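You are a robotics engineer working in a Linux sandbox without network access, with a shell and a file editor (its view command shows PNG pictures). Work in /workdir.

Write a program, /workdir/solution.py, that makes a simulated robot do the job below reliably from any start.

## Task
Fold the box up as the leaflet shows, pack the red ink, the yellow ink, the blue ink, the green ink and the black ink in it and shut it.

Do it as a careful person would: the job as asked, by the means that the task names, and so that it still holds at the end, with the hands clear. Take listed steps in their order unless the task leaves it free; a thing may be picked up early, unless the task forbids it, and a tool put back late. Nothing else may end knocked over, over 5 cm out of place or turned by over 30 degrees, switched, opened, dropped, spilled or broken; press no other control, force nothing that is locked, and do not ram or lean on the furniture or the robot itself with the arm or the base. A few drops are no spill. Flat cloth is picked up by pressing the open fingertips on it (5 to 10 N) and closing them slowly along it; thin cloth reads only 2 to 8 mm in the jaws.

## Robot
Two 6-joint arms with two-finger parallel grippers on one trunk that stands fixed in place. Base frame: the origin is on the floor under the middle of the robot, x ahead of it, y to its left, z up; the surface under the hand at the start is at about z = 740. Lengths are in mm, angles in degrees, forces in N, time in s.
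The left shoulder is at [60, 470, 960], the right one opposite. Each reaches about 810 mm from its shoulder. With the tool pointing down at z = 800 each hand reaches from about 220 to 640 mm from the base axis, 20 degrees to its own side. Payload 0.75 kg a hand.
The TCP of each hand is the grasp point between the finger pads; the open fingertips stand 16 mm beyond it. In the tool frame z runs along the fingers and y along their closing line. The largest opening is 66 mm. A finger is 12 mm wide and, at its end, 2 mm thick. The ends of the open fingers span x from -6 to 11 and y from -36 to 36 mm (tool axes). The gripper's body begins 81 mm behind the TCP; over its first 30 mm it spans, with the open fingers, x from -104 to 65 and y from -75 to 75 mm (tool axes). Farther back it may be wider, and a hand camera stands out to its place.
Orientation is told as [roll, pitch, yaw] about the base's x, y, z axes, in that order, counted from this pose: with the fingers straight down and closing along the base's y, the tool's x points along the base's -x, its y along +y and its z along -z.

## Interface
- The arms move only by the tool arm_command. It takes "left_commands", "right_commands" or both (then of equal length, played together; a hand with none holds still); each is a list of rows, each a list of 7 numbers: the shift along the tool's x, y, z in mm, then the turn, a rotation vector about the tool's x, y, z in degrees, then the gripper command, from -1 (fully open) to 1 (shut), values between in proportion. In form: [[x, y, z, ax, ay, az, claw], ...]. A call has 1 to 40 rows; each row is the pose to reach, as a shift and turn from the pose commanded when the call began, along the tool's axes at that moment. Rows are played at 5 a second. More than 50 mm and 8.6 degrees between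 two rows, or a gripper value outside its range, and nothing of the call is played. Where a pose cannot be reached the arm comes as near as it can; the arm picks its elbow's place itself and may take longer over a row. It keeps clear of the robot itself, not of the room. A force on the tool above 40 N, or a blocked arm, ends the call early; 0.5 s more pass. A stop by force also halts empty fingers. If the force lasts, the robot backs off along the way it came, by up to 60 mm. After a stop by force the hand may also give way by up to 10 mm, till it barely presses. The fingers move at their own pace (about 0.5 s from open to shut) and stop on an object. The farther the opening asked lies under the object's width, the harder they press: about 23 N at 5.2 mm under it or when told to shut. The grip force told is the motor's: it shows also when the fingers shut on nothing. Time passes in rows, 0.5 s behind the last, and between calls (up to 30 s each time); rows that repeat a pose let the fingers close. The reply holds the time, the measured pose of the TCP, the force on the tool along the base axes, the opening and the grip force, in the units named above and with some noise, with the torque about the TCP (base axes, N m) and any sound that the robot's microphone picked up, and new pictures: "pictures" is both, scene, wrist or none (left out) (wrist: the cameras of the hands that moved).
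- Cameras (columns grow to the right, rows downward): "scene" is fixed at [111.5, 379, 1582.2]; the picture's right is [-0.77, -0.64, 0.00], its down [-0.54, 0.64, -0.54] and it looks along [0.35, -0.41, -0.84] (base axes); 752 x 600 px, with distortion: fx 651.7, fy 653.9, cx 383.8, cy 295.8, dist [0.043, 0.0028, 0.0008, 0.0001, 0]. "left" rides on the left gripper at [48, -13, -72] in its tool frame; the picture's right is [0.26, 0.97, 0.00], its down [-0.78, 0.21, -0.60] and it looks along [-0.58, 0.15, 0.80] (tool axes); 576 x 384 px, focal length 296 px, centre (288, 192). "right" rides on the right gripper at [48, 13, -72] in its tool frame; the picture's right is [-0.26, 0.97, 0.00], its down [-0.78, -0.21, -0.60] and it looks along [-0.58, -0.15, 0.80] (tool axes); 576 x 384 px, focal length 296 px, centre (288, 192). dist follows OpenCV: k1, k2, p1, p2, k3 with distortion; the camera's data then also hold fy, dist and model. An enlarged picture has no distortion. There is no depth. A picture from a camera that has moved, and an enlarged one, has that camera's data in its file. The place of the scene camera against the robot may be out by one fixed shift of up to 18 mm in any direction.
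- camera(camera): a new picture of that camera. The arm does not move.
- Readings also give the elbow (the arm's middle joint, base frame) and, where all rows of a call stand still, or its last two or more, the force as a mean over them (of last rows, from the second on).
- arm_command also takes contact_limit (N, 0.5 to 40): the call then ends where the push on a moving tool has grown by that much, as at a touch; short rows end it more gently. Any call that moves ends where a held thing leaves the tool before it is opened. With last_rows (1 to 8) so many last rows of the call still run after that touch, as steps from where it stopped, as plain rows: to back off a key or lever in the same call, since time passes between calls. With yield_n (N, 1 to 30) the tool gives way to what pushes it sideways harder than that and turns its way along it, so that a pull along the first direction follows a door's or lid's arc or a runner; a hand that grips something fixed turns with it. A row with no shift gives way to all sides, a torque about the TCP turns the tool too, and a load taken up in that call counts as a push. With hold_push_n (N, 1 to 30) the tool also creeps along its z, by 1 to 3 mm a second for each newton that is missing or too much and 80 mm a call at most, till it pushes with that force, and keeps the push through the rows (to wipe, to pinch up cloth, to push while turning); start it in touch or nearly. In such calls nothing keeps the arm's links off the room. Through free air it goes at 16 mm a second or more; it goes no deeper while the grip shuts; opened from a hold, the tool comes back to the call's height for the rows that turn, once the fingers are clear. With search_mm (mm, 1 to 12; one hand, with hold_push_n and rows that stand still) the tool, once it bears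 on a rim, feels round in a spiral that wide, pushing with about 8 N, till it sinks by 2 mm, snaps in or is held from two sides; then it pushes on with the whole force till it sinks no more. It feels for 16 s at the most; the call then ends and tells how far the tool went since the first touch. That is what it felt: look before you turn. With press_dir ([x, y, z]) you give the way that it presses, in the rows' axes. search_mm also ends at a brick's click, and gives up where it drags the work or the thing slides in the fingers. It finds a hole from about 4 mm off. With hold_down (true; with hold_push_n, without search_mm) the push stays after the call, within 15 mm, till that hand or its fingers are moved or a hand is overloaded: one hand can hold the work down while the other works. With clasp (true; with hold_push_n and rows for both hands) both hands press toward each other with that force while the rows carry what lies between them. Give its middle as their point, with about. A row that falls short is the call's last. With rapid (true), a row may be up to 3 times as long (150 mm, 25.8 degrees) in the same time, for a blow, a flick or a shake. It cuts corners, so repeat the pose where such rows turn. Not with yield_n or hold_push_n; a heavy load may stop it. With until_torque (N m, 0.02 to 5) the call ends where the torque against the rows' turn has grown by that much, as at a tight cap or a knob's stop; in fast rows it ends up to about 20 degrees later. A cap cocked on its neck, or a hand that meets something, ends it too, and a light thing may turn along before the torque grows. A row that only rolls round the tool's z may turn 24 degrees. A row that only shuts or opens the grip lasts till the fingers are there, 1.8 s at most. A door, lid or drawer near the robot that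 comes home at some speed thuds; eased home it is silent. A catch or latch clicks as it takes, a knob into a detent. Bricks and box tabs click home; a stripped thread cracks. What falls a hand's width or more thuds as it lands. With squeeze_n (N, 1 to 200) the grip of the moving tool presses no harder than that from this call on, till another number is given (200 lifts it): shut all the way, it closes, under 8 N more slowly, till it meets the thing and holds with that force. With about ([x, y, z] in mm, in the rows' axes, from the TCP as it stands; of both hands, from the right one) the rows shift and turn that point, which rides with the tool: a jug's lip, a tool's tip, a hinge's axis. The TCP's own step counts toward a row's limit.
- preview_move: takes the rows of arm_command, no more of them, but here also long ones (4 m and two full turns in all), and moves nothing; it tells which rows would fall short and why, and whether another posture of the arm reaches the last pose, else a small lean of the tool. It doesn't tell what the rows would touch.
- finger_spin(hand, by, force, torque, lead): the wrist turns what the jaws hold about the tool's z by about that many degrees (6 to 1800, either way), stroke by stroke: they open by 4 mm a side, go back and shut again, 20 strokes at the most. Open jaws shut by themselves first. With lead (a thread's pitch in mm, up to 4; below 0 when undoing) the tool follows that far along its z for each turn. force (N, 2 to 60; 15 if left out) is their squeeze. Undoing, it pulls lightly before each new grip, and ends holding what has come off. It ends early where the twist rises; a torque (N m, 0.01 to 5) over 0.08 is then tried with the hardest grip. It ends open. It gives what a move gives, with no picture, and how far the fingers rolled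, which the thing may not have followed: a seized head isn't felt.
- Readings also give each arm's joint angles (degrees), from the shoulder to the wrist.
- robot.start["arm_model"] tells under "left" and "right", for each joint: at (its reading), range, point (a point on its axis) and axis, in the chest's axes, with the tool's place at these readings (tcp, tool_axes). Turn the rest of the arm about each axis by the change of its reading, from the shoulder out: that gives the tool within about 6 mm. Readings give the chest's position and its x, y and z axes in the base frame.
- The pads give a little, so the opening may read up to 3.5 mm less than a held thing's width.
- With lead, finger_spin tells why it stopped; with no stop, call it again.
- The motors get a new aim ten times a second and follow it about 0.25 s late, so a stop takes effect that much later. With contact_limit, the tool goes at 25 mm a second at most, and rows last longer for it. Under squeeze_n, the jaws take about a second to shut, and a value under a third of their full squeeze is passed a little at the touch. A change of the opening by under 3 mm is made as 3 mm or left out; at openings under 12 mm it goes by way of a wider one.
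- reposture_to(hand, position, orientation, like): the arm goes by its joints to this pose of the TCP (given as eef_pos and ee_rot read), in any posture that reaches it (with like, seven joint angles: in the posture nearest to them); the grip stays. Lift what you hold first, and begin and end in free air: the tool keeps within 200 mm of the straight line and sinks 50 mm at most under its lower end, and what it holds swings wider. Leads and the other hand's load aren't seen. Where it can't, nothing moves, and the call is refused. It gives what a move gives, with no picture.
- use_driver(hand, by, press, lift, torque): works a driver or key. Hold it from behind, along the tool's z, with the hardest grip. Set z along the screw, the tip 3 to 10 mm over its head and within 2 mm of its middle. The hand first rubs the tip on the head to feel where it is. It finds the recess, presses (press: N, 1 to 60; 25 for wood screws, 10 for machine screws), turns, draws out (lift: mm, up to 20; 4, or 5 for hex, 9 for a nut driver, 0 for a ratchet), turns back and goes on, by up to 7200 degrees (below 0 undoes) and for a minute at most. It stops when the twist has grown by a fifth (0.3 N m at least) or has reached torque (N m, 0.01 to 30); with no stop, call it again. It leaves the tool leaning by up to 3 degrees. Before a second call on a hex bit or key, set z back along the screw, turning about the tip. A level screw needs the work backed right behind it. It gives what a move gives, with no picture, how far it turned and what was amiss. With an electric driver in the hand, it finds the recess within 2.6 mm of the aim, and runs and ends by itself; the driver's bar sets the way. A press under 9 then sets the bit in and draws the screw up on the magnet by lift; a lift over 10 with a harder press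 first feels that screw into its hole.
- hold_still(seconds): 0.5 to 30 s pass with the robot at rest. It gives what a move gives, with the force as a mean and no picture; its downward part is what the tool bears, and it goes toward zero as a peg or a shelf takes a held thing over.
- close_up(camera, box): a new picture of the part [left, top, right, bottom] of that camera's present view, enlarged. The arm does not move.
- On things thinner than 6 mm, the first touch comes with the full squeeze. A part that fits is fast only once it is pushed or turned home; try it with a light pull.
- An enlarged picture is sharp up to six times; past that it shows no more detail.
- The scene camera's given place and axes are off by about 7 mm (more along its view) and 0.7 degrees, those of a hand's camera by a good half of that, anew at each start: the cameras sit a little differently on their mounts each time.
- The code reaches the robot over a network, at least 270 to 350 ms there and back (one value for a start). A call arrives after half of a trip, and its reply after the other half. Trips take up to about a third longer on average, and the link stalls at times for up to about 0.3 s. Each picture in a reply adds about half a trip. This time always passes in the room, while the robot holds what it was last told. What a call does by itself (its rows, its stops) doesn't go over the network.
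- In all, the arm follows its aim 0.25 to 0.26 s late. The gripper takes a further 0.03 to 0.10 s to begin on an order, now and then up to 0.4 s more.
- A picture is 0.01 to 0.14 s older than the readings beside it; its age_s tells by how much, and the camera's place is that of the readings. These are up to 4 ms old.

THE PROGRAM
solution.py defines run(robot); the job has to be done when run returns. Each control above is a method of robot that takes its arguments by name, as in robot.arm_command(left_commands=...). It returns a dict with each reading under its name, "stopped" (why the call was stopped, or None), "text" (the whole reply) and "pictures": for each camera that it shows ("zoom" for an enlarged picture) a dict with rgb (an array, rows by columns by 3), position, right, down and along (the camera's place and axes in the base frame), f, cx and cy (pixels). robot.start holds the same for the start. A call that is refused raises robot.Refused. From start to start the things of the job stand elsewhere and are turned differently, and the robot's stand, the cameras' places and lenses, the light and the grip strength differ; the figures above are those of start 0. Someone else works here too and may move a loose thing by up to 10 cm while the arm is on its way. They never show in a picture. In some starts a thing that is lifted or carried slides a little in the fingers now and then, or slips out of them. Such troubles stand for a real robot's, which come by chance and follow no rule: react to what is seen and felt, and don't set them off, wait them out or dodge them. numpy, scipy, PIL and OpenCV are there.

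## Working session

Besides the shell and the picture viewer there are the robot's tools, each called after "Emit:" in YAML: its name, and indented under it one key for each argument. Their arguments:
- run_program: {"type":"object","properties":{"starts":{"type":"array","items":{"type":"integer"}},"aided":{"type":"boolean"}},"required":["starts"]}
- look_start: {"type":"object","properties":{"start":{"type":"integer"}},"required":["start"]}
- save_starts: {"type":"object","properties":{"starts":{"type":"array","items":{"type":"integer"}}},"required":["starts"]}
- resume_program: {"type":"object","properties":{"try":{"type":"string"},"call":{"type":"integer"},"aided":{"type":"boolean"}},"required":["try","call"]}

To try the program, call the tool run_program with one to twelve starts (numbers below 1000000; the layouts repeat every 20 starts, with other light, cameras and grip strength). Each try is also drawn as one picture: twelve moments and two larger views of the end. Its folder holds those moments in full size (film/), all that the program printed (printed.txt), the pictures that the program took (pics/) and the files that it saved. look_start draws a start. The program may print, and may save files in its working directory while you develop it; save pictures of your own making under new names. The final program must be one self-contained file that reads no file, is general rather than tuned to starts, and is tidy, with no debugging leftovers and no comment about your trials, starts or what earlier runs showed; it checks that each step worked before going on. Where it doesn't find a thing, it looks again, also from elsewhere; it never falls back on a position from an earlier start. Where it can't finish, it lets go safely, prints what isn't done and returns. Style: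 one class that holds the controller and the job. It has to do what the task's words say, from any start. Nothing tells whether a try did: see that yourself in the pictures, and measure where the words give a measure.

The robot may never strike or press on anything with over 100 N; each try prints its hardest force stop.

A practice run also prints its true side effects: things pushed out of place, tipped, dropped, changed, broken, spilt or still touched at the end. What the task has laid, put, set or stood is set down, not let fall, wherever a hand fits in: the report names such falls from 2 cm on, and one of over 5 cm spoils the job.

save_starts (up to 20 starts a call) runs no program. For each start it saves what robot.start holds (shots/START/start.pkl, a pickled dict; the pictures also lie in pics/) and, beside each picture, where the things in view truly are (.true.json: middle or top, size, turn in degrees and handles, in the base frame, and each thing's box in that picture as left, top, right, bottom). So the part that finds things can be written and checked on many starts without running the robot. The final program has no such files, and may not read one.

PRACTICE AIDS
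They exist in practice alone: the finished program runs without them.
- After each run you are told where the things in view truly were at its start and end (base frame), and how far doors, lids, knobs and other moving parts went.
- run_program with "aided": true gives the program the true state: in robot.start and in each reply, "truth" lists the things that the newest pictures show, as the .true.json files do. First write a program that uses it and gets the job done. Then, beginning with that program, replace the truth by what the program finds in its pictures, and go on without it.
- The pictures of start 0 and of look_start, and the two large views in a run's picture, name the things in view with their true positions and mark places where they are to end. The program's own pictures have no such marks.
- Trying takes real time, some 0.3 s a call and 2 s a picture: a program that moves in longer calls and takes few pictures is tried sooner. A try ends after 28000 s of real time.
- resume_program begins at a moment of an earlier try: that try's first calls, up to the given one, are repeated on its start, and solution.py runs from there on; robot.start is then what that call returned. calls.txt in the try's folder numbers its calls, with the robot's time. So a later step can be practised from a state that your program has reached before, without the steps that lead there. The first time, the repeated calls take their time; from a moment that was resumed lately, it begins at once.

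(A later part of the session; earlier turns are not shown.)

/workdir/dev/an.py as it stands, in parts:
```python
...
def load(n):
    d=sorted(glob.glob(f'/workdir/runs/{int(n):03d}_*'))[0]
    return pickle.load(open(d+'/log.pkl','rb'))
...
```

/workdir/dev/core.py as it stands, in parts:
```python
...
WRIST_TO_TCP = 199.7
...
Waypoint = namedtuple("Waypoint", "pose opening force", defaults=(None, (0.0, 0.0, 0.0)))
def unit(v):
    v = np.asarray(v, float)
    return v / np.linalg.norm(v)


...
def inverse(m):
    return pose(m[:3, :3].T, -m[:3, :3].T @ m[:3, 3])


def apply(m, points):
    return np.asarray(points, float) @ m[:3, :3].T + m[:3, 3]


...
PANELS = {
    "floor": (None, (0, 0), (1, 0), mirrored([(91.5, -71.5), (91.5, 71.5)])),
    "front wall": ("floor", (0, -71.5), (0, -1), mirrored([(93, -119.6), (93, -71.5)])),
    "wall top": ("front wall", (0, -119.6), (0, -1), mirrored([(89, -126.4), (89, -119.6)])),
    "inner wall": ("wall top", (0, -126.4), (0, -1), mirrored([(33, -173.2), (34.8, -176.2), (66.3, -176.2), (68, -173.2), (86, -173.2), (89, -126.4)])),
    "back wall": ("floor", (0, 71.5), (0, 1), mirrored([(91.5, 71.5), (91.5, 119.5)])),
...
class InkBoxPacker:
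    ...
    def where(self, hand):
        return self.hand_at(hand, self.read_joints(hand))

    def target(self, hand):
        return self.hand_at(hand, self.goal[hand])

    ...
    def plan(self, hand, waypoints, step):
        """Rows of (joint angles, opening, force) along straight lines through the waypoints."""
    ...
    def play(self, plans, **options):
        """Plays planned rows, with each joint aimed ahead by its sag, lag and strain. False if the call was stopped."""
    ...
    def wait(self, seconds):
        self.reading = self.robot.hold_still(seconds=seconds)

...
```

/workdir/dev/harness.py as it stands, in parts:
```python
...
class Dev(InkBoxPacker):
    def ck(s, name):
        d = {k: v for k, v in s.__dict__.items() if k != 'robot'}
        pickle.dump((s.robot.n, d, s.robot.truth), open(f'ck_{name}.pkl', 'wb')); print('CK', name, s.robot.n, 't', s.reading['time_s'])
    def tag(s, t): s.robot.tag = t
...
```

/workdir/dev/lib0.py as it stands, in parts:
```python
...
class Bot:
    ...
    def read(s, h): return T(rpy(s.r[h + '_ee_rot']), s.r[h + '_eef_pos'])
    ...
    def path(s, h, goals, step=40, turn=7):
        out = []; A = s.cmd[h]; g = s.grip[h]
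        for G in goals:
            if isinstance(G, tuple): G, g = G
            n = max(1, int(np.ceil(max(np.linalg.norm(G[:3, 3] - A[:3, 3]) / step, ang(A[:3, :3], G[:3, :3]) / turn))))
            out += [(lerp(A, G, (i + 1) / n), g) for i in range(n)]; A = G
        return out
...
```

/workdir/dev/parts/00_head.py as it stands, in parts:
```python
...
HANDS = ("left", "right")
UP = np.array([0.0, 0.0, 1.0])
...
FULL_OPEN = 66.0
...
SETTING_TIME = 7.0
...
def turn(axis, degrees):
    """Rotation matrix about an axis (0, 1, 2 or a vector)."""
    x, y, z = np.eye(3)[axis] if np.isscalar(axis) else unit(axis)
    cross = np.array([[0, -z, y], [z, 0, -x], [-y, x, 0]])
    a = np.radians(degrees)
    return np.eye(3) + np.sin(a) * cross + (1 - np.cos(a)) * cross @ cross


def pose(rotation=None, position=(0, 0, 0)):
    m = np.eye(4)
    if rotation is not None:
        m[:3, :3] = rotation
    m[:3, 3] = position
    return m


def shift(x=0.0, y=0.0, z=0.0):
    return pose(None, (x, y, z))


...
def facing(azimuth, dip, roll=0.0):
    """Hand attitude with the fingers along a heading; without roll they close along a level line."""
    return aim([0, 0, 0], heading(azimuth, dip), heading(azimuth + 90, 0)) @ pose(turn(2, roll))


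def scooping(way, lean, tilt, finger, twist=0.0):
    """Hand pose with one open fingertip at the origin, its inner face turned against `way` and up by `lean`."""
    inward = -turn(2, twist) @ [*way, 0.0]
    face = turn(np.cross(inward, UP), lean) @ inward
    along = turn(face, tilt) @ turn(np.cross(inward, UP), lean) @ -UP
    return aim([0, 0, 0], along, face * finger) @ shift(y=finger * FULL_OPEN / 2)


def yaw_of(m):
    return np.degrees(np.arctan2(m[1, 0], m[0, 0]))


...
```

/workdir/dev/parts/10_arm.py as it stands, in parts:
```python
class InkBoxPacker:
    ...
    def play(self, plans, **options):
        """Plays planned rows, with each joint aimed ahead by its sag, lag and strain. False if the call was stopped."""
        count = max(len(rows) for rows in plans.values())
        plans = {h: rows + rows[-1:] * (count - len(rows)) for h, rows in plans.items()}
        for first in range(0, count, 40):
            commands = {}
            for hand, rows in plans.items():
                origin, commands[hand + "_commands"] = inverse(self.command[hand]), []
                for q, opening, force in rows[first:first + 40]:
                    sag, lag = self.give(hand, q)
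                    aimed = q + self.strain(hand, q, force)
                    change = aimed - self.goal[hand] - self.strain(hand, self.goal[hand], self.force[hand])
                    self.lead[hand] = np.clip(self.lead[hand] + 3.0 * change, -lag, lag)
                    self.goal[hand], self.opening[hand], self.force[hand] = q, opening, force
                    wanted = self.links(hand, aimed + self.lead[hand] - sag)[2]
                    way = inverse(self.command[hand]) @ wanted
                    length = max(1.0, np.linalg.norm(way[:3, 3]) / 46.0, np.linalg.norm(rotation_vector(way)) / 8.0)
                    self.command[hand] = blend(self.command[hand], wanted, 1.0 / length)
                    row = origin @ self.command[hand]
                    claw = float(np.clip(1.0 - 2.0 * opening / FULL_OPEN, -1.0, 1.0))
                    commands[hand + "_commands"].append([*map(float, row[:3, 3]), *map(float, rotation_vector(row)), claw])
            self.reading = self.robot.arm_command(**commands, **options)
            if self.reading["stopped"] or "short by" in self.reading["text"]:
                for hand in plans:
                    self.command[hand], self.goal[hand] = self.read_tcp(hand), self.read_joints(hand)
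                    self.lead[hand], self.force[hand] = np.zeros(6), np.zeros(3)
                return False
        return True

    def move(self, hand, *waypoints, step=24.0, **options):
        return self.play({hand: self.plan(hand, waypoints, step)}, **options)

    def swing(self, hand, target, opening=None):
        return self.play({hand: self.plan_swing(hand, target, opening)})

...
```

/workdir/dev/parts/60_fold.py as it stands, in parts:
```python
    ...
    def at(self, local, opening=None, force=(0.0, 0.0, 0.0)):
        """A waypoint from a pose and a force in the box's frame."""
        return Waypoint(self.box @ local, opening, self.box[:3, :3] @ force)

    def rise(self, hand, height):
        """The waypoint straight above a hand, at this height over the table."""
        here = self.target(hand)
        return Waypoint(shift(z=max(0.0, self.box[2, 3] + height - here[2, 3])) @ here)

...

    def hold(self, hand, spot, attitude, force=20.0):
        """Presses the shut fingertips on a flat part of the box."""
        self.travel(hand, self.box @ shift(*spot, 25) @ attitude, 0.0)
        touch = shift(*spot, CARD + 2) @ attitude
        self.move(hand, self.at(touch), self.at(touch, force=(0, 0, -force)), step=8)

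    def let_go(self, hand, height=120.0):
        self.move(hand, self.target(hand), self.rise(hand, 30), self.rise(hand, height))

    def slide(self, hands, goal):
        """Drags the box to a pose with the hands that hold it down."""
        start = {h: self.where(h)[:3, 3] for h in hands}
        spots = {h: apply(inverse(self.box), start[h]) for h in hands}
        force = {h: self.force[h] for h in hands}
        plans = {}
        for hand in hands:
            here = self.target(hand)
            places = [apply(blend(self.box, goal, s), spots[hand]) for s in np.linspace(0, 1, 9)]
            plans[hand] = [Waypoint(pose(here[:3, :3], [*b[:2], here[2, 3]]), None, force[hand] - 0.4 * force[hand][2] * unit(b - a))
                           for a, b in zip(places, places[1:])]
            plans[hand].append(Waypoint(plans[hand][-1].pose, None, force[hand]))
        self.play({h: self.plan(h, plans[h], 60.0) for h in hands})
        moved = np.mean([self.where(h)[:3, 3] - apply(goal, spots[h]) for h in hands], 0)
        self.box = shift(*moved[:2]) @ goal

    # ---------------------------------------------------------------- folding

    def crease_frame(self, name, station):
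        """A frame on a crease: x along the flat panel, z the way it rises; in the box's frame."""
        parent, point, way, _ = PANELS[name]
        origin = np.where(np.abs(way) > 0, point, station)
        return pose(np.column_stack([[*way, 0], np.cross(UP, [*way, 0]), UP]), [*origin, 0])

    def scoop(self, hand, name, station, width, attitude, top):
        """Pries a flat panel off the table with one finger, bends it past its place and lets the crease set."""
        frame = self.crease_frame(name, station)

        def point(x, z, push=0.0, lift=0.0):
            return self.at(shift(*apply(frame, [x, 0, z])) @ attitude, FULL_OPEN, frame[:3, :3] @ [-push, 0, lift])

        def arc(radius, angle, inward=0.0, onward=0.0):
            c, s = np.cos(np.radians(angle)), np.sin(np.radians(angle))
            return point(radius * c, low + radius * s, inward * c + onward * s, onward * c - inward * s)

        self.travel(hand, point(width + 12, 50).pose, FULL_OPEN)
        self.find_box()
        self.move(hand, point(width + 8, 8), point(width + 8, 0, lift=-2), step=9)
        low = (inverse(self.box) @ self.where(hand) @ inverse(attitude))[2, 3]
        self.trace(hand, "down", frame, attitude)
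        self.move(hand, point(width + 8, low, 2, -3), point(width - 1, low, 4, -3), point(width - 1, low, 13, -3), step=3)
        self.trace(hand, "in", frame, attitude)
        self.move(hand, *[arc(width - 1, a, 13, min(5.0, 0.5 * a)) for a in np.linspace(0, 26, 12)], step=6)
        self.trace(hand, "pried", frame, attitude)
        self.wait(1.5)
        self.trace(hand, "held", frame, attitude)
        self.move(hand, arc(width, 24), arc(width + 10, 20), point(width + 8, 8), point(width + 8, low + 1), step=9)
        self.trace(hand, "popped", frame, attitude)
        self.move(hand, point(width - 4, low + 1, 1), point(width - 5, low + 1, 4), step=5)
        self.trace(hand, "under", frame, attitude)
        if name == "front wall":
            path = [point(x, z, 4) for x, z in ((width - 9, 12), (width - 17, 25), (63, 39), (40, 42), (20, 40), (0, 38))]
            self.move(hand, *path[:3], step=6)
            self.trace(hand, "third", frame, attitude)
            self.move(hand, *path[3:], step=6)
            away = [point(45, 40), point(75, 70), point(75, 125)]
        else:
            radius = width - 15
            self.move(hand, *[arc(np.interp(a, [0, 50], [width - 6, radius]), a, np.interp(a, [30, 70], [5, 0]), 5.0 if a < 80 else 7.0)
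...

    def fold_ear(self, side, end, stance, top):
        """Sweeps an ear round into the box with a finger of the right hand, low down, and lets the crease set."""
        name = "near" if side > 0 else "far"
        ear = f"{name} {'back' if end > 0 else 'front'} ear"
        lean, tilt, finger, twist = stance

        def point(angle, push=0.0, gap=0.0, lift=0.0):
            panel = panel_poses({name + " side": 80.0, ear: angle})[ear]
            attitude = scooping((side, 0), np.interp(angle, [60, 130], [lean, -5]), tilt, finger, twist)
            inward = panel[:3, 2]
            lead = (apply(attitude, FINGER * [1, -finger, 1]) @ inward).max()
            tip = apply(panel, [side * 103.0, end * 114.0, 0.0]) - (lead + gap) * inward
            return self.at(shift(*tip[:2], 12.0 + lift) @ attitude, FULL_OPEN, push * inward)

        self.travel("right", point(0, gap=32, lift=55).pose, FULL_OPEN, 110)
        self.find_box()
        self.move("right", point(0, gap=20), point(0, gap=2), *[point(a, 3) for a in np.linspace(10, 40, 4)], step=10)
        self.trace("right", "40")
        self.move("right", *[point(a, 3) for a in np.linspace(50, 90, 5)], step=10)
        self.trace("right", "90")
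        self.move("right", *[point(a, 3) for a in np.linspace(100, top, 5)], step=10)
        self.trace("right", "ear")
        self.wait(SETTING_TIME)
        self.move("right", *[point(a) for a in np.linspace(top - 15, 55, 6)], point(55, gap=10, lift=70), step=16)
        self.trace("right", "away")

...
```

Emit:
resume_program:
  try: "021_start11"
  call: 105
  aided: true

```text
start 11: the program ran to its end; ended at 335 s after 57 calls; force stops 1, the hardest at 40 N; side effects: inkbox inner is still touched; picture: runs/022_start11/film.png
truly, at the start (base frame, mm): box middle [357.0, -140.0, 741.0], turned -172.0 degrees; red ink middle [418.0, 112.0, 750.0], turned 122.0 degrees; box inside top [357.0, -141.0, 743.0], turned -172.0 degrees; yellow ink middle [327.0, 200.0, 750.0], turned 66.0 degrees; blue ink middle [513.0, 68.0, 750.0], turned 91.0 degrees; green ink middle [403.0, 196.0, 750.0], turned -58.0 degrees; box front wall middle [343.0, -45.0, 741.0], turned to -0.0 degrees (shut 90.0, open 0.0); box wall top middle [339.0, -18.0, 741.0], turned to -0.0 degrees (shut 90.0, open 0.0); box inner wall middle [335.0, 9.0, 741.0], turned to 0.0 degrees (shut 90.0, open 0.0); box right front ear middle [229.0, -59.0, 741.0], turned to -0.0 degrees (shut 90.0, open 0.0); box right side middle [242.0, -156.0, 741.0], turned to 0.0 degrees (shut 90.0, open 0.0); box left front ear middle [457.0, -27.0, 741.0], turned to -0.0 degrees (shut 90.0, open 0.0); box left side middle [471.0, -123.0, 741.0], turned to 0.0 degrees (shut 90.0, open 0.0); box back wall middle [370.0, -234.0, 741.0], turned to -0.0 degrees (shut 90.0, open 0.0); box right back ear middle [256.0, -250.0, 741.0], turned to 0.0 degrees (shut 90.0, open 0.0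); box left back ear middle [484.0, -218.0, 741.0], turned to 0.0 degrees (shut 90.0, open 0.0)
truly, at the end (base frame, mm): box middle [386.0, -205.0, 742.0], turned -171.0 degrees; red ink middle [418.0, 112.0, 750.0], turned 122.0 degrees; box inside top [387.0, -207.0, 743.0], turned -171.0 degrees; yellow ink middle [327.0, 200.0, 750.0], turned 66.0 degrees; blue ink middle [513.0, 68.0, 750.0], turned 91.0 degrees; green ink middle [403.0, 196.0, 750.0], turned -58.0 degrees; black ink middle [572.0, 154.0, 750.0], turned 37.0 degrees; box inner wall middle [364.0, -57.0, 741.0], turned to 0.1 degrees (shut 90.0, open 0.0); box wall top middle [368.0, -84.0, 741.0], turned to -0.1 degrees (shut 90.0, open 0.0); box front wall middle [372.0, -111.0, 742.0], turned to -0.0 degrees (shut 90.0, open 0.0); box right front ear middle [302.0, -145.0, 775.0], turned to 82.2 degrees (shut 90.0, open 0.0); box right back ear middle [322.0, -286.0, 774.0], turned to 86.8 degrees (shut 90.0, open 0.0); box left front ear middle [469.0, -94.0, 764.0], turned to 0.0 degrees (shut 90.0, open 0.0); box back wall middle [401.0, -300.0, 742.0], turned to 0.0 degrees (shut 90.0, open 0.0); box left back ear middle [498.0, -285.0, 764.0], turned to 0.1 degrees (shut 90.0, open 0.0); box right side middle [287.0, -221.0, 764.0], turned to 67.0 degrees (shut 90.0, open 0.0)
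truly, parts that move: box front wall turns from 90 (shut) to 0 (open) degrees: -0 at the start, -1.7 to 0.8 on the way, -0 at the end; box wall top turns from 90 (shut) to 0 (open) degrees: -0 at the start, -0.3 to 0.3 on the way, -0.1 at the end; box inner wall turns from 90 (shut) to 0 (open) degrees: 0 at the start, 0 to 0.9 on the way, 0.1 at the end; box right front ear turns from 90 (shut) to 0 (open) degrees: -0 at the start, -0.2 to 140.3 on the way, 82.2 at the end; box right side turns from 90 (shut) to 0 (open) degrees: 0 at the start, 0 to 126.4 on the way, 67 at the end; box left front ear turns from 90 (shut) to 0 (open) degrees: -0 at the start, -0 to -0 on the way, 0 at the end; box left side turns from 90 (shut) to 0 (open) degrees: 0 at the start, 0 to 73.1 on the way, 73 at the end; box back wall turns from 90 (shut) to 0 (open) degrees: -0 at the start, -0.6 to 0.4 on the way, 0 at the end
121 40 [39 88 26] F [7 5 4] ls=73? rbe=44 rs=74 d(0 0 -0) 
122 90 [20 68 19] F [5 7 2] bw=-1 ls=73? rbe=107 rs=87 d(0 0 -0) 
123 ear [20 30  9] F [6 8 3] ls=73 rbe=147 rs=72 d(0 0 -0) 
125 away [38 91 92] F [-1  0 -6] ls=73? rbe=87 rs=66 d(0 0 -0) 
137 40 [ 39 -90  25] F [4 4 3] ls=73 rbe=87 rfe=40 rs=70 d(0 0 -0) 
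138 90 [ 22 -63  16] F [ 1 -2 -4] fw=-2 iw=1 ls=73 rbe=87 rfe=97 rs=78 d(0 0 -0) 
139 ear [ 23 -29   8] F [-8 -8 -3] ls=73 rbe=87 rfe=140 rs=71 d(0 0 -0) 
141 away [ 39 -90  93] F [-1  1 -6] ls=73 rbe=87 rfe=83 rs=67 d(0 0 -0) 
   ! 153 slide ['stopped in row 10 (left hand): the force on the tool passed its limit at 40 N (the readings are from after the stop); the commanded pose is now the measured one']
153 slid [   2 -160    3] F [0 5 0] ls=73? rbe=87 rfe=82 rs=67 d(-27 -1 9) 
Traceback (most recent call last):
  File "solution.py", line 700, in run
    try: experiment(job)
         ~~~~~~~~~~^^^^^
  File "solution.py", line 726, in experiment
    s.tag(f'ear{side}{end}'); s.fold_ear(side, end, st, 140); s.move('right', s.rise('right', 130)); s.find_box()
                              ~~~~~~~~~~^^^^^^^^^^^^^^^^^^^^
  File "solution.py", line 628, in fold_ear
    self.travel("right", point(0, gap=32, lift=55).pose, FULL_OPEN, 110)
    ~~~~~~~~~~~^^^^^^^^^^^^^^^^^^^^^^^^^^^^^^^^^^^^^^^^^^^^^^^^^^^^^^^^^
  File "solution.py", line 534, in travel
    self.swing(hand, above, opening)
    ~~~~~~~~~~^^^^^^^^^^^^^^^^^^^^^^
  File "solution.py", line 353, in swing
    return self.play({hand: self.plan_swing(hand, target, opening)})
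                            ~~~~~~~~~~~~~~~^^^^^^^^^^^^^^^^^^^^^^^
  File "solution.py", line 300, in plan_swing
    start, end, count = self.goal[hand], self.posture(hand, target), 1
                                         ~~~~~~~~~~~~^^^^^^^^^^^^^^
  File "solution.py", line 315, in posture
    raise OutOfReach(f"the {hand} hand cannot reach {np.round(target[:3, 3])}")
<run_path>.OutOfReach: the right hand cannot reach [473. -90. 850.]

CK end 162 t 334.8
```

```bash
cd /workdir/dev; python3 - <<'E'
s=open('parts/10_arm.py').read()
a=s.index('            if self.reading["stopped"] or')
b=s.index('    def move(')
s=s[:a]+'''            if self.reading["stopped"] or "short by" in self.reading["text"]:
                raise Stopped(self.reading["stopped"] or "a row fell short")

'''+s[b:]
s=s.replace(" False if the call was stopped.","")
open('parts/10_arm.py','w').write(s)
s=open('parts/00_head.py').read()
s+='''

class Stopped(GiveUp):
    """The robot ended a move early."""
'''
open('parts/00_head.py','w').write(s)
s=open('parts/60_fold.py').read()
s=s.replace('''    # ---------------------------------------------------------------- folding
''','''    def bring(self, x, y):
        """Drags the box with both hands to this place, with its front to the left."""
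        self.hold("left", (0, -150), facing(80, 58, 0), 8)
        self.hold("right", (0, 150), facing(225, 70, 0), 8)
        self.slide(HANDS, pose(turn(2, 180), [x, y, self.box[2, 3]]))
        self.let_go("right")
        self.let_go("left")
        self.find_box()

    # ---------------------------------------------------------------- folding
''')
open('parts/60_fold.py','w').write(s)
import pickle
L=pickle.load(open('/workdir/runs/022_start11/log.pkl','rb'))
print([(e['n'],e['call'][:4],e['tag']) for e in L if e['n']>140][:10])
E
cat > x7.py <<'E'
def experiment(s):
    s.tag('bring'); s.let_go('left'); s.bring(350, -220); print(s.box[:3, 3], yaw_of(s.box))
    s.hold('left', (45, -158), facing(80, 50, -90), 16)
    for side, end, st in ((-1, -1, (20, -15, -1, 30)), (-1, 1, (25, 0, 1, -30))):
        s.tag(f'ear{side}{end}'); s.fold_ear(side, end, st, 140); s.move('right', s.rise('right', 130)); s.find_box()
    s.tag('bring2'); s.swing('right', s.box @ shift(40, 140, 150) @ facing(270, 65, 0)); s.let_go('left'); s.bring(345, -170); print(s.box[:3, 3], yaw_of(s.box))
    s.ck('ears')
    s.tag('front'); s.hold('right', (0, 30), facing(270, 50, 90))
    s.scoop('left', 'front wall', 0, 101.7, scooping((0, -1), 28, 0, -1), 90)
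E
python3 build.py x7.py 22 147; python3 geom.py
```

```text
[(141, 'arm_', 'ear1-1'), (142, 'arm_', 'ear1-1'), (143, 'hold', 'ear1-1'), (144, 'came', 'ear1-1'), (145, 'came', 'ear1-1'), (146, 'clos', 'ear1-1'), (147, 'arm_', 'slide'), (148, 'arm_', 'slide'), (149, 'arm_', 'slide'), (150, 'arm_', 'slide')]
resume 022_start11 call 147
bring llow=31 rq5=14[79, 214, 5] r-dq=-13[0, 150, 53]
ear-1-1 hands=33
ear-11 
bring2 rq5=8[0, 150, 5] r-dq=-18[0, 150, 18] llow=31
front rlow=31
time 155
```

```bash
cd /workdir/dev; sed -i 's/self.hold("right", (0, 150), facing(225, 70, 0), 8)/self.hold("right", (0, 130), facing(285, 55, 0), 8)/' parts/60_fold.py; python3 build.py x7.py 22 147; python3 geom.py
```

```text
resume 022_start11 call 147
bring llow=31 rlow=37
ear-1-1 hands=33
ear-11 
bring2 rlow=37 llow=31
front rlow=31
time 157
```

Emit:
resume_program:
  try: "022_start11"
  call: 147
  aided: true

```text
start 11: the program ran to its end; ended at 346 s after 17 calls; force stops 0; side effects: inkbox inner is still touched; picture: runs/023_start11/film.png
truly, at the start (base frame, mm): box middle [357.0, -140.0, 741.0], turned -172.0 degrees; red ink middle [418.0, 112.0, 750.0], turned 122.0 degrees; box inside top [357.0, -141.0, 743.0], turned -172.0 degrees; yellow ink middle [327.0, 200.0, 750.0], turned 66.0 degrees; blue ink middle [513.0, 68.0, 750.0], turned 91.0 degrees; green ink middle [403.0, 196.0, 750.0], turned -58.0 degrees; box front wall middle [343.0, -45.0, 741.0], turned to -0.0 degrees (shut 90.0, open 0.0); box wall top middle [339.0, -18.0, 741.0], turned to -0.0 degrees (shut 90.0, open 0.0); box inner wall middle [335.0, 9.0, 741.0], turned to 0.0 degrees (shut 90.0, open 0.0); box right front ear middle [229.0, -59.0, 741.0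], turned to -0.0 degrees (shut 90.0, open 0.0); box right side middle [242.0, -156.0, 741.0], turned to 0.0 degrees (shut 90.0, open 0.0); box left front ear middle [457.0, -27.0, 741.0], turned to -0.0 degrees (shut 90.0, open 0.0); box left side middle [471.0, -123.0, 741.0], turned to 0.0 degrees (shut 90.0, open 0.0); box back wall middle [370.0, -234.0, 741.0], turned to -0.0 degrees (shut 90.0, open 0.0); box right back ear middle [256.0, -250.0, 741.0], turned to 0.0 degrees (shut 90.0, open 0.0); box left back ear middle [484.0, -218.0, 741.0], turned to 0.0 degrees (shut 90.0, open 0.0)
truly, at the end (base frame, mm): box middle [363.0, -215.0, 742.0], turned -179.0 degrees; box inside top [363.0, -217.0, 743.0], turned -179.0 degrees; yellow ink middle [327.0, 200.0, 750.0], turned 66.0 degrees; blue ink middle [513.0, 68.0, 750.0], turned 91.0 degrees; green ink middle [403.0, 196.0, 750.0], turned -58.0 degrees; black ink middle [572.0, 154.0, 750.0], turned 37.0 degrees; box inner wall middle [360.0, -65.0, 741.0], turned to 0.1 degrees (shut 90.0, open 0.0); box wall top middle [361.0, -92.0, 741.0], turned to -0.1 degrees (shut 90.0, open 0.0); box front wall middle [361.0, -119.0, 742.0], turned to -0.0 degrees (shut 90.0, open 0.0); box right front ear middle [287.0, -144.0, 775.0], turned to 82.3 degrees (shut 90.0, open 0.0); box right back ear middle [288.0, -286.0, 774.0], turned to 86.8 degrees (shut 90.0, open 0.0); box lid middle [367.0, -401.0, 742.0], turned to -0.0 degrees (shut 90.0, open 0.0); box back wall middle [365.0, -311.0, 742.0], turned to -0.0 degrees (shut 90.0, open 0.0); box left front ear middle [460.0, -116.0, 764.0], turned to 0.0 degrees (shut 90.0, open 0.0); box left back ear middle [463.0, -308.0, 764.0], turned to 0.1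 degrees (shut 90.0, open 0.0); box right lid wing middle [262.0, -406.0, 742.0], turned to 0.6 degrees (shut 90.0, open 0.0)
truly, parts that move: box front wall turns from 90 (shut) to 0 (open) degrees: -0 at the start, -1.7 to 0.6 on the way, -0 at the end; box wall top turns from 90 (shut) to 0 (open) degrees: -0 at the start, -0.3 to 0.3 on the way, -0.1 at the end; box inner wall turns from 90 (shut) to 0 (open) degrees: 0 at the start, 0 to 0.9 on the way, 0.1 at the end; box right front ear turns from 90 (shut) to 0 (open) degrees: -0 at the start, -0.2 to 140.3 on the way, 82.3 at the end; box right side turns from 90 (shut) to 0 (open) degrees: 0 at the start, 0 to 86.6 on the way, 67 at the end; box left front ear turns from 90 (shut) to 0 (open) degrees: -0 at the start, -0 to -0 on the way, 0 at the end; box left side turns from 90 (shut) to 0 (open) degrees: 0 at the start, 0 to 73 on the way, 73 at the end; box back wall turns from 90 (shut) to 0 (open) degrees: -0 at the start, -0.6 to 0.4 on the way, -0 at the end
[ 365.6 -213.4  740. ] -178.61786856675994
Traceback (most recent call last):
  File "solution.py", line 709, in run
    try: experiment(job)
         ~~~~~~~~~~^^^^^
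  File "solution.py", line 732, in experiment
    s.tag(f'ear{side}{end}'); s.fold_ear(side, end, st, 140); s.move('right', s.rise('right', 130)); s.find_box()
                              ~~~~~~~~~~^^^^^^^^^^^^^^^^^^^^
  File "solution.py", line 637, in fold_ear
    self.travel("right", point(0, gap=32, lift=55).pose, FULL_OPEN, 110)
    ~~~~~~~~~~~^^^^^^^^^^^^^^^^^^^^^^^^^^^^^^^^^^^^^^^^^^^^^^^^^^^^^^^^^
  File "solution.py", line 534, in travel
    self.swing(hand, above, opening)
    ~~~~~~~~~~^^^^^^^^^^^^^^^^^^^^^^
  File "solution.py", line 353, in swing
    return self.play({hand: self.plan_swing(hand, target, opening)})
                            ~~~~~~~~~~~~~~~^^^^^^^^^^^^^^^^^^^^^^^
  File "solution.py", line 304, in plan_swing
    start, end, count = self.goal[hand], self.posture(hand, target), 1
                                         ~~~~~~~~~~~~^^^^^^^^^^^^^^
  File "solution.py", line 319, in posture
    raise OutOfReach(f"the {hand} hand cannot reach {np.round(target[:3, 3])}")
<run_path>.OutOfReach: the right hand cannot reach [ 465. -112.  850.]

CK end 164 t 345.6
```

```bash
cd /workdir/dev; python3 - <<'E'
import pickle,sys,numpy as np
sys.path.insert(0,'.')
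from core import *
np.set_printoptions(precision=1,suppress=True)
L=pickle.load(open('/workdir/runs/023_start11/log.pkl','rb'))
for e in L[:13]:
    t={t['name']:t for t in e.get('truth') or []}.get('box')
    print(e['n'],t and (t['centre'],t['yaw']),e.get('left_eef_pos'),e.get('left_force'),e.get('right_eef_pos'),e.get('right_force'))
E
```

```text
147 ([421.0, -143.0, 742.0], -176.0) [434.9, 26.4, 756.5] [0.6, -0.1, 22.4] [392.4, -289.8, 902.7] [9.4, 3.2, -0.8]
148 ([421.0, -143.0, 742.0], -176.0) [434.9, 26.0, 872.1] [-0.7, -0.6, -5.4] [392.0, -290.3, 903.3] [8.1, 2.8, -1.7]
149 ([421.0, -143.0, 742.0], -176.0) [410.4, 11.9, 875.0] [1.5, -1.5, -5.1] [391.7, -290.6, 903.6] [6.3, 2.0, -1.7]
150 ([421.0, -143.0, 742.0], -176.0) [411.0, 10.8, 781.8] [1.2, -1.3, 3.4] [391.7, -290.7, 903.7] [6.1, 1.7, -2.3]
151 ([421.0, -143.0, 742.0], -176.0) [410.5, 11.2, 762.9] [-1.6, 3.3, 15.6] [391.5, -290.6, 904.0] [4.5, 1.4, -2.9]
152 ([421.0, -143.0, 742.0], -176.0) [410.6, 11.2, 762.8] [-2.1, 2.5, 15.2] [431.0, -279.9, 871.1] [-8.6, -0.6, -0.2]
153 ([421.0, -143.0, 742.0], -176.0) [410.6, 11.2, 762.8] [-2.0, 2.7, 16.6] [431.6, -279.9, 778.1] [-1.9, -1.4, 3.7]
154 ([421.0, -143.0, 742.0], -176.0) [410.8, 11.3, 762.8] [-1.2, 0.7, 13.2] [431.7, -279.9, 760.8] [-5.0, -3.4, 20.5]
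155 ([364.0, -213.0, 742.0], -179.0) [357.5, -61.8, 763.8] [-3.8, 12.6, 15.2] [355.1, -356.6, 761.8] [4.7, 1.1, 1.3]
156 ([364.0, -213.0, 742.0], -179.0) [357.4, -62.1, 763.8] [-2.5, 10.3, 13.8] [347.9, -359.0, 872.7] [0.4, -0.1, -6.8]
157 ([363.0, -215.0, 742.0], -179.0) [349.6, -65.4, 874.9] [0.5, -0.2, -5.2] [348.7, -359.1, 873.6] [1.6, 0.9, -6.2]
158 ([363.0, -215.0, 742.0], -179.0) [349.6, -66.0, 876.7] [3.9, -4.2, -4.6] [349.0, -359.1, 873.9] [0.9, 0.5, -5.0]
159 ([363.0, -215.0, 742.0], -179.0) None None None None
```

```bash
cd /workdir/dev; python3 - <<'E'
s=open('parts/60_fold.py').read()
a=s.index("    def rise(")
b=s.index("    def hold(")
s=s[:a]+'''    def within_reach(self, hand, target):
        """The pose, drawn toward the shoulder as far as the arm needs it to be."""
        wrist = apply(target @ inverse(self.tool[hand]), [0, 0, -WRIST_TO_TCP]) - self.shoulder[hand]
        excess = np.hypot(*wrist[:2]) - np.sqrt(max(592.0**2 - wrist[2] ** 2, 1.0))
        return shift(*(-max(excess, 0.0) * unit(wrist[:2]))) @ target

    def raised(self, hand, target, height):
        """The pose lifted to a height over the table."""
        lift = self.box[2, 3] + height - target[2, 3]
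        return self.within_reach(hand, shift(z=lift) @ target) if lift > 0 else target

    def rise(self, hand, height):
        return Waypoint(self.raised(hand, self.target(hand), height))

    def travel(self, hand, target, opening=None, height=120.0):
        """Takes a hand up, over and down to a pose."""
        if self.target(hand)[2, 3] < self.box[2, 3] + height - 10:
            self.move(hand, self.rise(hand, height))
        self.swing(hand, self.raised(hand, target, height), opening)
        if self.box[2, 3] + height > target[2, 3] + 1:
            self.move(hand, target)

'''+s[b:]
a=s.index("    def slide(")
b=s.index("    # ---------------------------------------------------------------- folding")
s=s[:a]+'''    def slide(self, hands, goal):
        """Drags the box to a pose with the hands that hold it down."""
        spots = {h: apply(inverse(self.box), self.where(h)[:3, 3]) for h in hands}
        lag = {h: np.zeros(3) for h in hands}
        for _ in range(3):
            plans = {}
            for hand in hands:
                here, force = self.target(hand), self.force[hand]
                end = np.r_[(apply(goal, spots[hand]) + lag[hand])[:2], here[2, 3]]
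                pull = 5.0 * unit(end - here[:3, 3] + 1e-6)
                plans[hand] = [Waypoint(pose(here[:3, :3], p), None, force + pull) for p in np.linspace(here[:3, 3], end, 11)[1:]]
                plans[hand].append(Waypoint(plans[hand][-1].pose, None, force))
            self.play({h: self.plan(h, plans[h], 40.0) for h in hands})
            short = {h: (apply(goal, spots[h]) - self.where(h)[:3, 3]) * [1, 1, 0] for h in hands}
            if max(np.linalg.norm(v) for v in short.values()) < 4.0:
                break
            lag = {h: np.clip(lag[h] + short[h], -12, 12) for h in hands}
        self.box = shift(*-np.mean(list(short.values()), 0)) @ goal

    def bring(self, x, y):
        """Drags the box with both hands to this place, with its front to the left."""
        goal = pose(turn(2, 180), [x, y, self.box[2, 3]])
        for _ in range(3):
            way = inverse(self.box) @ goal
            if np.linalg.norm(way[:2, 3]) < 8.0 and abs(yaw_of(way)) < 3.0:
                return
            self.hold("left", (0, -150), facing(80, 58, 0), 11)
            self.hold("right", (0, 130), facing(285, 55, 0), 11)
            self.slide(HANDS, goal)
            self.let_go("right")
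            self.let_go("left")
            self.find_box()
            print("brought", self.box[:2, 3] - goal[:2, 3], yaw_of(self.box))

'''+s[b:]
open('parts/60_fold.py','w').write(s)
E
python3 build.py x7.py 22 147; python3 geom.py
```

```text
resume 022_start11 call 147
bring llow=31 rlow=37
ear-1-1 hands=33
ear-11 
bring2 rlow=37 llow=31
front rlow=31
time 157
```

Emit:
resume_program:
  try: "022_start11"
  call: 147
  aided: true

```text
start 11: the program ran to its end; ended at 479 s after 82 calls; force stops 1, the hardest at 40 N; side effects: inkbox is still touched; picture: runs/024_start11/film.png
truly, at the start (base frame, mm): box middle [357.0, -140.0, 741.0], turned -172.0 degrees; red ink middle [418.0, 112.0, 750.0], turned 122.0 degrees; box inside top [357.0, -141.0, 743.0], turned -172.0 degrees; yellow ink middle [327.0, 200.0, 750.0], turned 66.0 degrees; blue ink middle [513.0, 68.0, 750.0], turned 91.0 degrees; green ink middle [403.0, 196.0, 750.0], turned -58.0 degrees; box front wall middle [343.0, -45.0, 741.0], turned to -0.0 degrees (shut 90.0, open 0.0); box wall top middle [339.0, -18.0, 741.0], turned to -0.0 degrees (shut 90.0, open 0.0); box inner wall middle [335.0, 9.0, 741.0], turned to 0.0 degrees (shut 90.0, open 0.0); box right front ear middle [229.0, -59.0, 741.0], turned to -0.0 degrees (shut 90.0, open 0.0); box right side middle [242.0, -156.0, 741.0], turned to 0.0 degrees (shut 90.0, open 0.0); box left front ear middle [457.0, -27.0, 741.0], turned to -0.0 degrees (shut 90.0, open 0.0); box left side middle [471.0, -123.0, 741.0], turned to 0.0 degrees (shut 90.0, open 0.0); box back wall middle [370.0, -234.0, 741.0], turned to -0.0 degrees (shut 90.0, open 0.0); box right back ear middle [256.0, -250.0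, 741.0], turned to 0.0 degrees (shut 90.0, open 0.0); box left back ear middle [484.0, -218.0, 741.0], turned to 0.0 degrees (shut 90.0, open 0.0)
truly, at the end (base frame, mm): box middle [349.0, -181.0, 741.0], turned 179.0 degrees; red ink middle [418.0, 112.0, 750.0], turned 122.0 degrees; box inside top [349.0, -183.0, 743.0], turned 179.0 degrees; yellow ink middle [327.0, 200.0, 750.0], turned 66.0 degrees; blue ink middle [513.0, 68.0, 750.0], turned 91.0 degrees; green ink middle [403.0, 196.0, 750.0], turned -58.0 degrees; black ink middle [572.0, 154.0, 750.0], turned 37.0 degrees; box inner wall middle [353.0, -32.0, 748.0], turned to 1.1 degrees (shut 90.0, open 0.0); box wall top middle [352.0, -58.0, 745.0], turned to 1.1 degrees (shut 90.0, open 0.0); box back wall middle [347.0, -277.0, 742.0], turned to 0.2 degrees (shut 90.0, open 0.0); box front wall middle [351.0, -86.0, 743.0], turned to 3.8 degrees (shut 90.0, open 0.0); box left back ear middle [424.0, -254.0, 774.0], turned to 84.0 degrees (shut 90.0, open 0.0); box right back ear middle [271.0, -249.0, 774.0], turned to 86.6 degrees (shut 90.0, open 0.0); box left side middle [450.0, -184.0, 764.0], turned to 66.5 degrees (shut 90.0, open 0.0); box left front ear middle [425.0, -113.0, 775.0], turned to 86.1 degrees (shut 90.0, open 0.0); box right front ear middle [277.0, -107.0, 775.0], turned to 82.1 degrees (shut 90.0, open 0.0)
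truly, parts that move: box front wall turns from 90 (shut) to 0 (open) degrees: -0 at the start, -0.5 to 16.6 on the way, 3.8 at the end; box wall top turns from 90 (shut) to 0 (open) degrees: -0 at the start, -1.3 to 13.3 on the way, 1.1 at the end; box inner wall turns from 90 (shut) to 0 (open) degrees: 0 at the start, -0.9 to 12.1 on the way, 1.1 at the end; box right front ear turns from 90 (shut) to 0 (open) degrees: -0 at the start, -0 to 82.8 on the way, 82.1 at the end; box right side turns from 90 (shut) to 0 (open) degrees: 0 at the start, 0 to 67 on the way, 67 at the end; box left front ear turns from 90 (shut) to 0 (open) degrees: -0 at the start, -0 to 148.5 on the way, 86.1 at the end; box left side turns from 90 (shut) to 0 (open) degrees: 0 at the start, 0 to 85 on the way, 66.5 at the end; box back wall turns from 90 (shut) to 0 (open) degrees: -0 at the start, -1 to 0.2 on the way, 0.2 at the end
r [-21 -31   9] F [-7 -6 -4] lfe=148 llw=1? ls=72 rbe=87 rfe=82 rlw=1? rs=67 d(0 0 -0) 
176 away [-38 -90  92] F [-1  1 -5] lfe=86 llw=1? ls=66 rbe=87 rfe=82 rlw=1? rs=67 d(0 0 -0) 
188 40 [-41  89  26] F [-11  -2  -5] lbe=38 lfe=86? llw=1 ls=70 rbe=87? rfe=82 rlw=1? rs=67? d(0 0 -0) 
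189 90 [-22  61  19] F [-8 -3 -4] bw=-1 fw=1 lbe=94 lfe=86? llw=1? ls=78 rbe=87 rfe=82 rlw=1? rs=67? d(0 0 -0) 
190 ear [-26  25   9] F [5 5 3] lbe=142 lfe=86 llw=1? ls=72 rbe=87 rfe=82 rlw=1? rs=67? d(0 0 -0) 
192 away [-39  90  95] F [ 1 -2 -5] lbe=84 lfe=86? llw=1? ls=66 rbe=87 rfe=82 rlw=1? rs=67? d(0 0 -0) 
brought [ 4.3 -6.5] -179.6178685667599
[ 349.3 -176.5  740. ] -179.6178685667599
CK ears 213 t 444.0
223 down [110   0   1] F [ 8  3 11] lbe=84 lfe=86 llw=1? ls=66 rbe=87 rfe=82? rlw=1? rs=67 d(0 0 -0) 
224 in [101  -1   2] F [22  7  1] fw=1 lbe=84 lfe=86 llw=1? ls=66 rbe=87 rfe=82 rlw=1? rs=67? d(0 0 -0) 
225 pried [88 -1 48] F [ 6 -2 -5] fw=16 iw=12 lbe=84 lfe=86 llw=1? ls=66 rbe=87 rfe=82 rlw=1? rs=67? wt=13 d(0 1 -0) 
226 held [87 -1 49] F [ 6 -3 -4] fw=17 iw=12 lbe=84 lfe=86 llw=1? ls=66 rbe=87 rfe=82 rlw=1? rs=67? wt=13 d(0 1 -0) 
227 popped [110   0   2] F [1 1 3] fw=1 iw=-1 lbe=84 lfe=86 llw=1? ls=66 rbe=87 rfe=82? rlw=1? rs=67 wt=-1 d(0 1 -0) 
228 under [101  -1   1] F [19  8  6] fw=1 iw=-1 lbe=84 lfe=86 llw=1? ls=66 rbe=87 rfe=82 rlw=1? rs=67? wt=-1 d(0 1 -0) 
   ! 229 front ['stopped in row 8 (right hand): the force on the tool passed its limit at 40 N (the readings are from after the stop); the commanded pose is now the measured one']
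Traceback (most recent call last):
  File "solution.py", line 726, in run
    try: experiment(job)
         ~~~~~~~~~~^^^^^
  File "solution.py", line 753, in experiment
    s.scoop('left', 'front wall', 0, 101.7, scooping((0, -1), 28, 0, -1), 90)
    ~~~~~~~^^^^^^^^^^^^^^^^^^^^^^^^^^^^^^^^^^^^^^^^^^^^^^^^^^^^^^^^^^^^^^^^^^
  File "solution.py", line 625, in scoop
    self.move(hand, *path[:3], step=6)
    ~~~~~~~~~^^^^^^^^^^^^^^^^^^^^^^^^^
  File "solution.py", line 350, in move
    return self.play({hand: self.plan(hand, waypoints, step)}, **options)
           ~~~~~~~~~^^^^^^^^^^^^^^^^^^^^^^^^^^^^^^^^^^^^^^^^^^^^^^^^^^^^^
  File "solution.py", line 347, in play
    raise Stopped(self.reading["stopped"] or "a row fell short")
<run_path>.Stopped: stopped in row 8 (right hand): the force on the tool passed its limit at 40 N (the readings are from after the stop); the commanded pose is now the measured one

CK end 229 t 478.6
```

```bash
cd /workdir/dev; python3 - <<'E'
s=open('parts/00_head.py').read()
s=s.replace("def scooping(way, lean, tilt, finger, twist=0.0):","def scooping(way, lean, tilt, finger, twist=0.0, opening=FULL_OPEN):").replace("@ shift(y=finger * FULL_OPEN / 2)","@ shift(y=finger * opening / 2)")
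open('parts/00_head.py','w').write(s)
s=open('parts/60_fold.py').read()
a=s.index("    def crease_frame")
b=s.index("    def fold_ear")
s=s[:a]+'''    def crease_frame(self, name, station):
        """A frame on a crease: x along the flat panel, z the way it rises; in the box's frame."""
        parent, point, way, _ = PANELS[name]
        origin = np.where(np.abs(way) > 0, point, station)
        return pose(np.column_stack([[*way, 0], np.cross(UP, [*way, 0]), UP]), [*origin, 0])

    def scoop(self, hand, name, station, width, attitude, top, pry=26.0, opening=FULL_OPEN, under=True):
        """Pries a flat panel off the table with one finger, bends it past its place and lets the crease set."""
        frame = self.crease_frame(name, station)

        def point(x, z, push=0.0, lift=0.0):
            return self.at(shift(*apply(frame, [x, 0, z])) @ attitude, opening, frame[:3, :3] @ [-push, 0, lift])

        def arc(radius, angle, inward=0.0, onward=0.0):
            c, s = np.cos(np.radians(angle)), np.sin(np.radians(angle))
            return point(radius * c, low + radius * s, inward * c + onward * s, onward * c - inward * s)

        self.travel(hand, point(width + 14, 50).pose, opening)
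        self.find_box()
        self.move(hand, point(width + 9, 8), point(width + 9, 0, lift=-2), step=9)
        low = (inverse(self.box) @ self.where(hand) @ inverse(attitude))[2, 3]
        self.trace(hand, "down", frame, attitude)
        self.move(hand, point(width + 9, low, 2, -3), point(width - 1, low, 4, -3), point(width - 1, low, 13, -3), step=3)
        self.trace(hand, "in", frame, attitude)
        self.move(hand, *[arc(width - 1, a, 13, min(5.0, 0.5 * a)) for a in np.linspace(0, pry, int(pry / 2.2))], step=6)
        self.trace(hand, "pried", frame, attitude)
        self.wait(1.5 if under else SETTING_TIME)
        self.trace(hand, "held", frame, attitude)
        if not under:
            self.move(hand, arc(width + 1, pry), *[arc(width + 12, a) for a in np.linspace(pry - 5, 40, 4)], point(width + 30, 60), step=14)
            self.trace(hand, "away", frame, attitude)
            return
        self.move(hand, arc(width, pry - 2), arc(width + 10, pry - 6), point(width + 8, 8), point(width + 8, low + 1), step=9)
        self.trace(hand, "popped", frame, attitude)
        self.move(hand, point(width - 4, low + 1, 1), point(width - 5, low + 1, 4), step=5)
        self.trace(hand, "under", frame, attitude)
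        radius = width - 15
        self.move(hand, *[arc(np.interp(a, [0, 50], [width - 6, radius]), a, np.interp(a, [30, 70], [5, 0]), 5.0 if a < 80 else 7.0)
                          for a in np.linspace(7, top, int(top / 7))], step=12)
        self.trace(hand, "top", frame, attitude)
        self.wait(SETTING_TIME)
        self.trace(hand, "set", frame, attitude)
        self.move(hand, *[arc(radius, a) for a in np.linspace(top, 90, 5)], point(25, radius + 4), point(30, 70), step=14)
        self.trace(hand, "away", frame, attitude)

'''+s[b:]
open('parts/60_fold.py','w').write(s)
E
cat > x7.py <<'E'
def experiment(s):
    s.tag('F1'); s.hold('right', (-3, -102), facing(270, 48, 90), 18)
    s.move('right', Waypoint(s.target('right'), None, s.box[:3, :3] @ [0, -5, -18]))
    s.scoop('left', 'inner wall', 22, 46.8, scooping((0, -1), 30, 0, -1, 0, 26), 110, 48, 26)
    s.ck('F1')
    s.tag('F2'); s.move('left', s.rise('left', 100)); s.let_go('right', 40); s.hold('right', (0, 0), facing(270, 48, 90), 18)
    s.move('right', Waypoint(s.target('right'), None, s.box[:3, :3] @ [0, -5, -18]))
    s.scoop('left', 'front wall', 0, 51, scooping((0, -1), 32, 0, -1), 0, 88, 66, False)
    s.ck('F2'); s.find_box()
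E
python3 build.py x7.py 24 ears; python3 geom.py
```

```text
resume 024_start11 call 213
F1 rlow=27 hands=4[22, -104, 36]
F2 hands=32 rlow=27
time 85
```

```bash
cd /workdir/dev; sed -i "s/'inner wall', 22, 46.8/'inner wall', 46, 49.8/" x7.py; python3 build.py x7.py 24 ears; python3 geom.py
```

```text
resume 024_start11 call 213
F1 rlow=27 hands=16[46, -103, 39]
F2 hands=33 rlow=27
time 86
```

Emit:
resume_program:
  try: "024_start11"
  call: 213
  aided: true

```text
start 11: the program ran to its end; ended at 539 s after 42 calls; force stops 0; side effects: inkbox is still touched; inkbox roll is still touched; inkbox inner is still touched; picture: runs/025_start11/film.png
truly, at the start (base frame, mm): box middle [357.0, -140.0, 741.0], turned -172.0 degrees; red ink middle [418.0, 112.0, 750.0], turned 122.0 degrees; box inside top [357.0, -141.0, 743.0], turned -172.0 degrees; yellow ink middle [327.0, 200.0, 750.0], turned 66.0 degrees; blue ink middle [513.0, 68.0, 750.0], turned 91.0 degrees; green ink middle [403.0, 196.0, 750.0], turned -58.0 degrees; box front wall middle [343.0, -45.0, 741.0], turned to -0.0 degrees (shut 90.0, open 0.0); box wall top middle [339.0, -18.0, 741.0], turned to -0.0 degrees (shut 90.0, open 0.0); box inner wall middle [335.0, 9.0, 741.0], turned to 0.0 degrees (shut 90.0, open 0.0); box right front ear middle [229.0, -59.0, 741.0], turned to -0.0 degrees (shut 90.0, open 0.0); box right side middle [242.0, -156.0, 741.0], turned to 0.0 degrees (shut 90.0, open 0.0); box left front ear middle [457.0, -27.0, 741.0], turned to -0.0 degrees (shut 90.0, open 0.0); box left side middle [471.0, -123.0, 741.0], turned to 0.0 degrees (shut 90.0, open 0.0); box back wall middle [370.0, -234.0, 741.0], turned to -0.0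 degrees (shut 90.0, open 0.0); box right back ear middle [256.0, -250.0, 741.0], turned to 0.0 degrees (shut 90.0, open 0.0); box left back ear middle [484.0, -218.0, 741.0], turned to 0.0 degrees (shut 90.0, open 0.0)
truly, at the end (base frame, mm): box middle [340.0, -144.0, 750.0], turned -179.0 degrees; box inside top [340.0, -146.0, 751.0], turned -179.0 degrees; yellow ink middle [327.0, 200.0, 750.0], turned 66.0 degrees; green ink middle [403.0, 196.0, 750.0], turned -58.0 degrees; black ink middle [572.0, 154.0, 750.0], turned 37.0 degrees; box wall top middle [338.0, -31.0, 789.0], turned to -9.4 degrees (shut 90.0, open 0.0); box inner wall middle [337.0, -8.0, 803.0], turned to 5.0 degrees (shut 90.0, open 0.0); box front wall middle [338.0, -53.0, 773.0], turned to 29.2 degrees (shut 90.0, open 0.0); box back wall middle [342.0, -239.0, 741.0], turned to 7.0 degrees (shut 90.0, open 0.0); box left front ear middle [413.0, -77.0, 792.0], turned to 86.0 degrees (shut 90.0, open 0.0); box right front ear middle [264.0, -78.0, 792.0], turned to 82.3 degrees (shut 90.0, open 0.0); box left back ear middle [418.0, -217.0, 774.0], turned to 83.8 degrees (shut 90.0, open 0.0); box right back ear middle [265.0, -219.0, 774.0], turned to 86.4 degrees (shut 90.0, open 0.0); box left side middle [441.0, -145.0, 772.0], turned to 66.5 degrees (shut 90.0, open 0.0); box right side middle [239.0, -149.0, 772.0], turned to 67.0 degrees (shut 90.0, open 0.0); box lid middle [343.0, -330.0, 742.0], turned to 0.0 degrees (shut 90.0, open 0.0)
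truly, parts that move: box front wall turns from 90 (shut) to 0 (open) degrees: -0 at the start, -0.5 to 91.2 on the way, 29.2 at the end; box wall top turns from 90 (shut) to 0 (open) degrees: -0 at the start, -59.1 to 90.7 on the way, -9.4 at the end; box inner wall turns from 90 (shut) to 0 (open) degrees: 0 at the start, 0 to 20.5 on the way, 5 at the end; box right front ear turns from 90 (shut) to 0 (open) degrees: -0 at the start, -0 to 92 on the way, 82.3 at the end; box right side turns from 90 (shut) to 0 (open) degrees: 0 at the start, 0 to 67 on the way, 67 at the end; box left front ear turns from 90 (shut) to 0 (open) degrees: -0 at the start, -0 to 148.5 on the way, 86 at the end; box left side turns from 90 (shut) to 0 (open) degrees: 0 at the start, 0 to 85 on the way, 66.5 at the end; box back wall turns from 90 (shut) to 0 (open) degrees: -0 at the start, -1 to 7 on the way, 7 at the end
224 down [59  0  1] F [10  6 10] lbe=84 lfe=86 llw=1? ls=66 rbe=87 rfe=82 rlw=1? rs=67 d(0 0 -0) op26/0
225 in [48  0  2] F [19  6  2] lbe=84 lfe=86 llw=1? ls=66 rbe=87 rfe=82 rlw=1? rs=67 wt=1 d(0 0 -0) op28/5
226 pried [40  0 30] F [21  4  3] iw=18 lbe=84 lfe=86 llw=1? ls=66 rbe=87 rfe=82 rlw=1? rs=67 wt=15 d(-1 1 0) op28/5
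227 held [39  1 32] F [20  4  5] iw=20 lbe=84 lfe=86 llw=1? ls=66 rbe=87 rfe=82 rlw=1? rs=67 wt=15 d(-1 1 0) op28/6
228 popped [58  1  2] F [1 1 4] iw=5 lbe=84 lfe=86 llw=1? ls=66 rbe=87 rfe=82 rlw=1? rs=67 wt=2 d(-1 1 0) op26/0
229 under [47  0  2] F [12  5  4] iw=5 lbe=84 lfe=86 llw=1? ls=66 rbe=87 rfe=82 rlw=1? rs=67 wt=2 d(-1 1 0) op27/2
230 top [-12   0  36] F [13  4  5] iw=20 lbe=84 lfe=86 llw=1? ls=66 rbe=87 rfe=82 rlw=1? rs=67 wt=86 d(-1 1 0) op26/1
231 set [-14  -2  35] F [9 2 4] iw=18 lbe=84 lfe=86 llw=1? ls=66 rbe=87 rfe=82 rlw=1? rs=67 wt=91 d(-1 0 1) op26/1
232 away [31 -2 69] F [-10  -5  -4] iw=9 lbe=84 lfe=86 llw=1? ls=66 rbe=87 rfe=82 rlw=1? rs=67 wt=52 d(-1 0 1) op26/0
CK F1 232 t 493.5
247 down [58 -1  6] F [ 9  4 10] iw=4 lbe=84 lfe=86 llw=1? ls=66 rbe=87 rfe=82 rlw=1? rs=67? wt=9 d(0 0 -0) 
248 in [51  0  7] F [25  8  3] fw=2 iw=4 lbe=84 lfe=86 llw=1? ls=66 rbe=87 rfe=82 rlw=1? rs=67? wt=28 d(0 0 -0) 
249 pried [ 3  1 53] F [15  6 16] fw=90 iw=1 lbe=84 lfe=90 llw=1? ls=66 rbe=87 rfe=90 rlw=1? rs=67? wt=-58 d(0 0 -1) 
250 held [ 3  1 53] F [10  3 15] fw=91 iw=1 lbe=84 lfe=92 llw=1? ls=66 rbe=87 rfe=92 rlw=1? rs=67? wt=-59 d(0 0 -1) 
251 away [43  1 48] F [-28  -9 -16] bw=6 fw=29 iw=5 lbe=84 lfe=86 llw=1? ls=66 rbe=86 rfe=82 rlw=1? rs=67? wt=-10 d(8 -30 -0) 
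CK F2 251 t 535.7
CK end 255 t 537.1
```

```bash
cd /workdir/dev; python3 - <<'E'
s=open('parts/60_fold.py').read()
s=s.replace('''        self.travel(hand, point(width + 14, 50).pose, opening)
        self.find_box()
        self.move(hand, point(width + 9, 8), point(width + 9, 0, lift=-2), step=9)''','''        self.travel(hand, point(width + (14 if under else 42), 50).pose, opening)
        self.find_box()
        self.move(hand, *([] if under else [point(width + 36, 28)]), point(width + 9, 8), point(width + 9, 0, lift=-2), step=9)''')
s=s.replace("self.move(hand, arc(width + 1, pry), *[arc(width + 12, a) for a in np.linspace(pry - 5, 40, 4)], point(width + 30, 60), step=14)","self.move(hand, *[arc(width - 2, a) for a in np.linspace(pry, 45, 5)], point(width + 15, 40), point(width + 30, 70), step=14)")
open('parts/60_fold.py','w').write(s)
s=open('x7.py').read()
a=s.index("    s.tag('F1')"); b=s.index("    s.tag('F2')")
open('x7.py','w').write(s[:a]+s[b:])
E
python3 build.py x7.py 25 F1; python3 geom.py
```

```text
resume 025_start11 call 232
F2 hands=33 rlow=27
time 40
```

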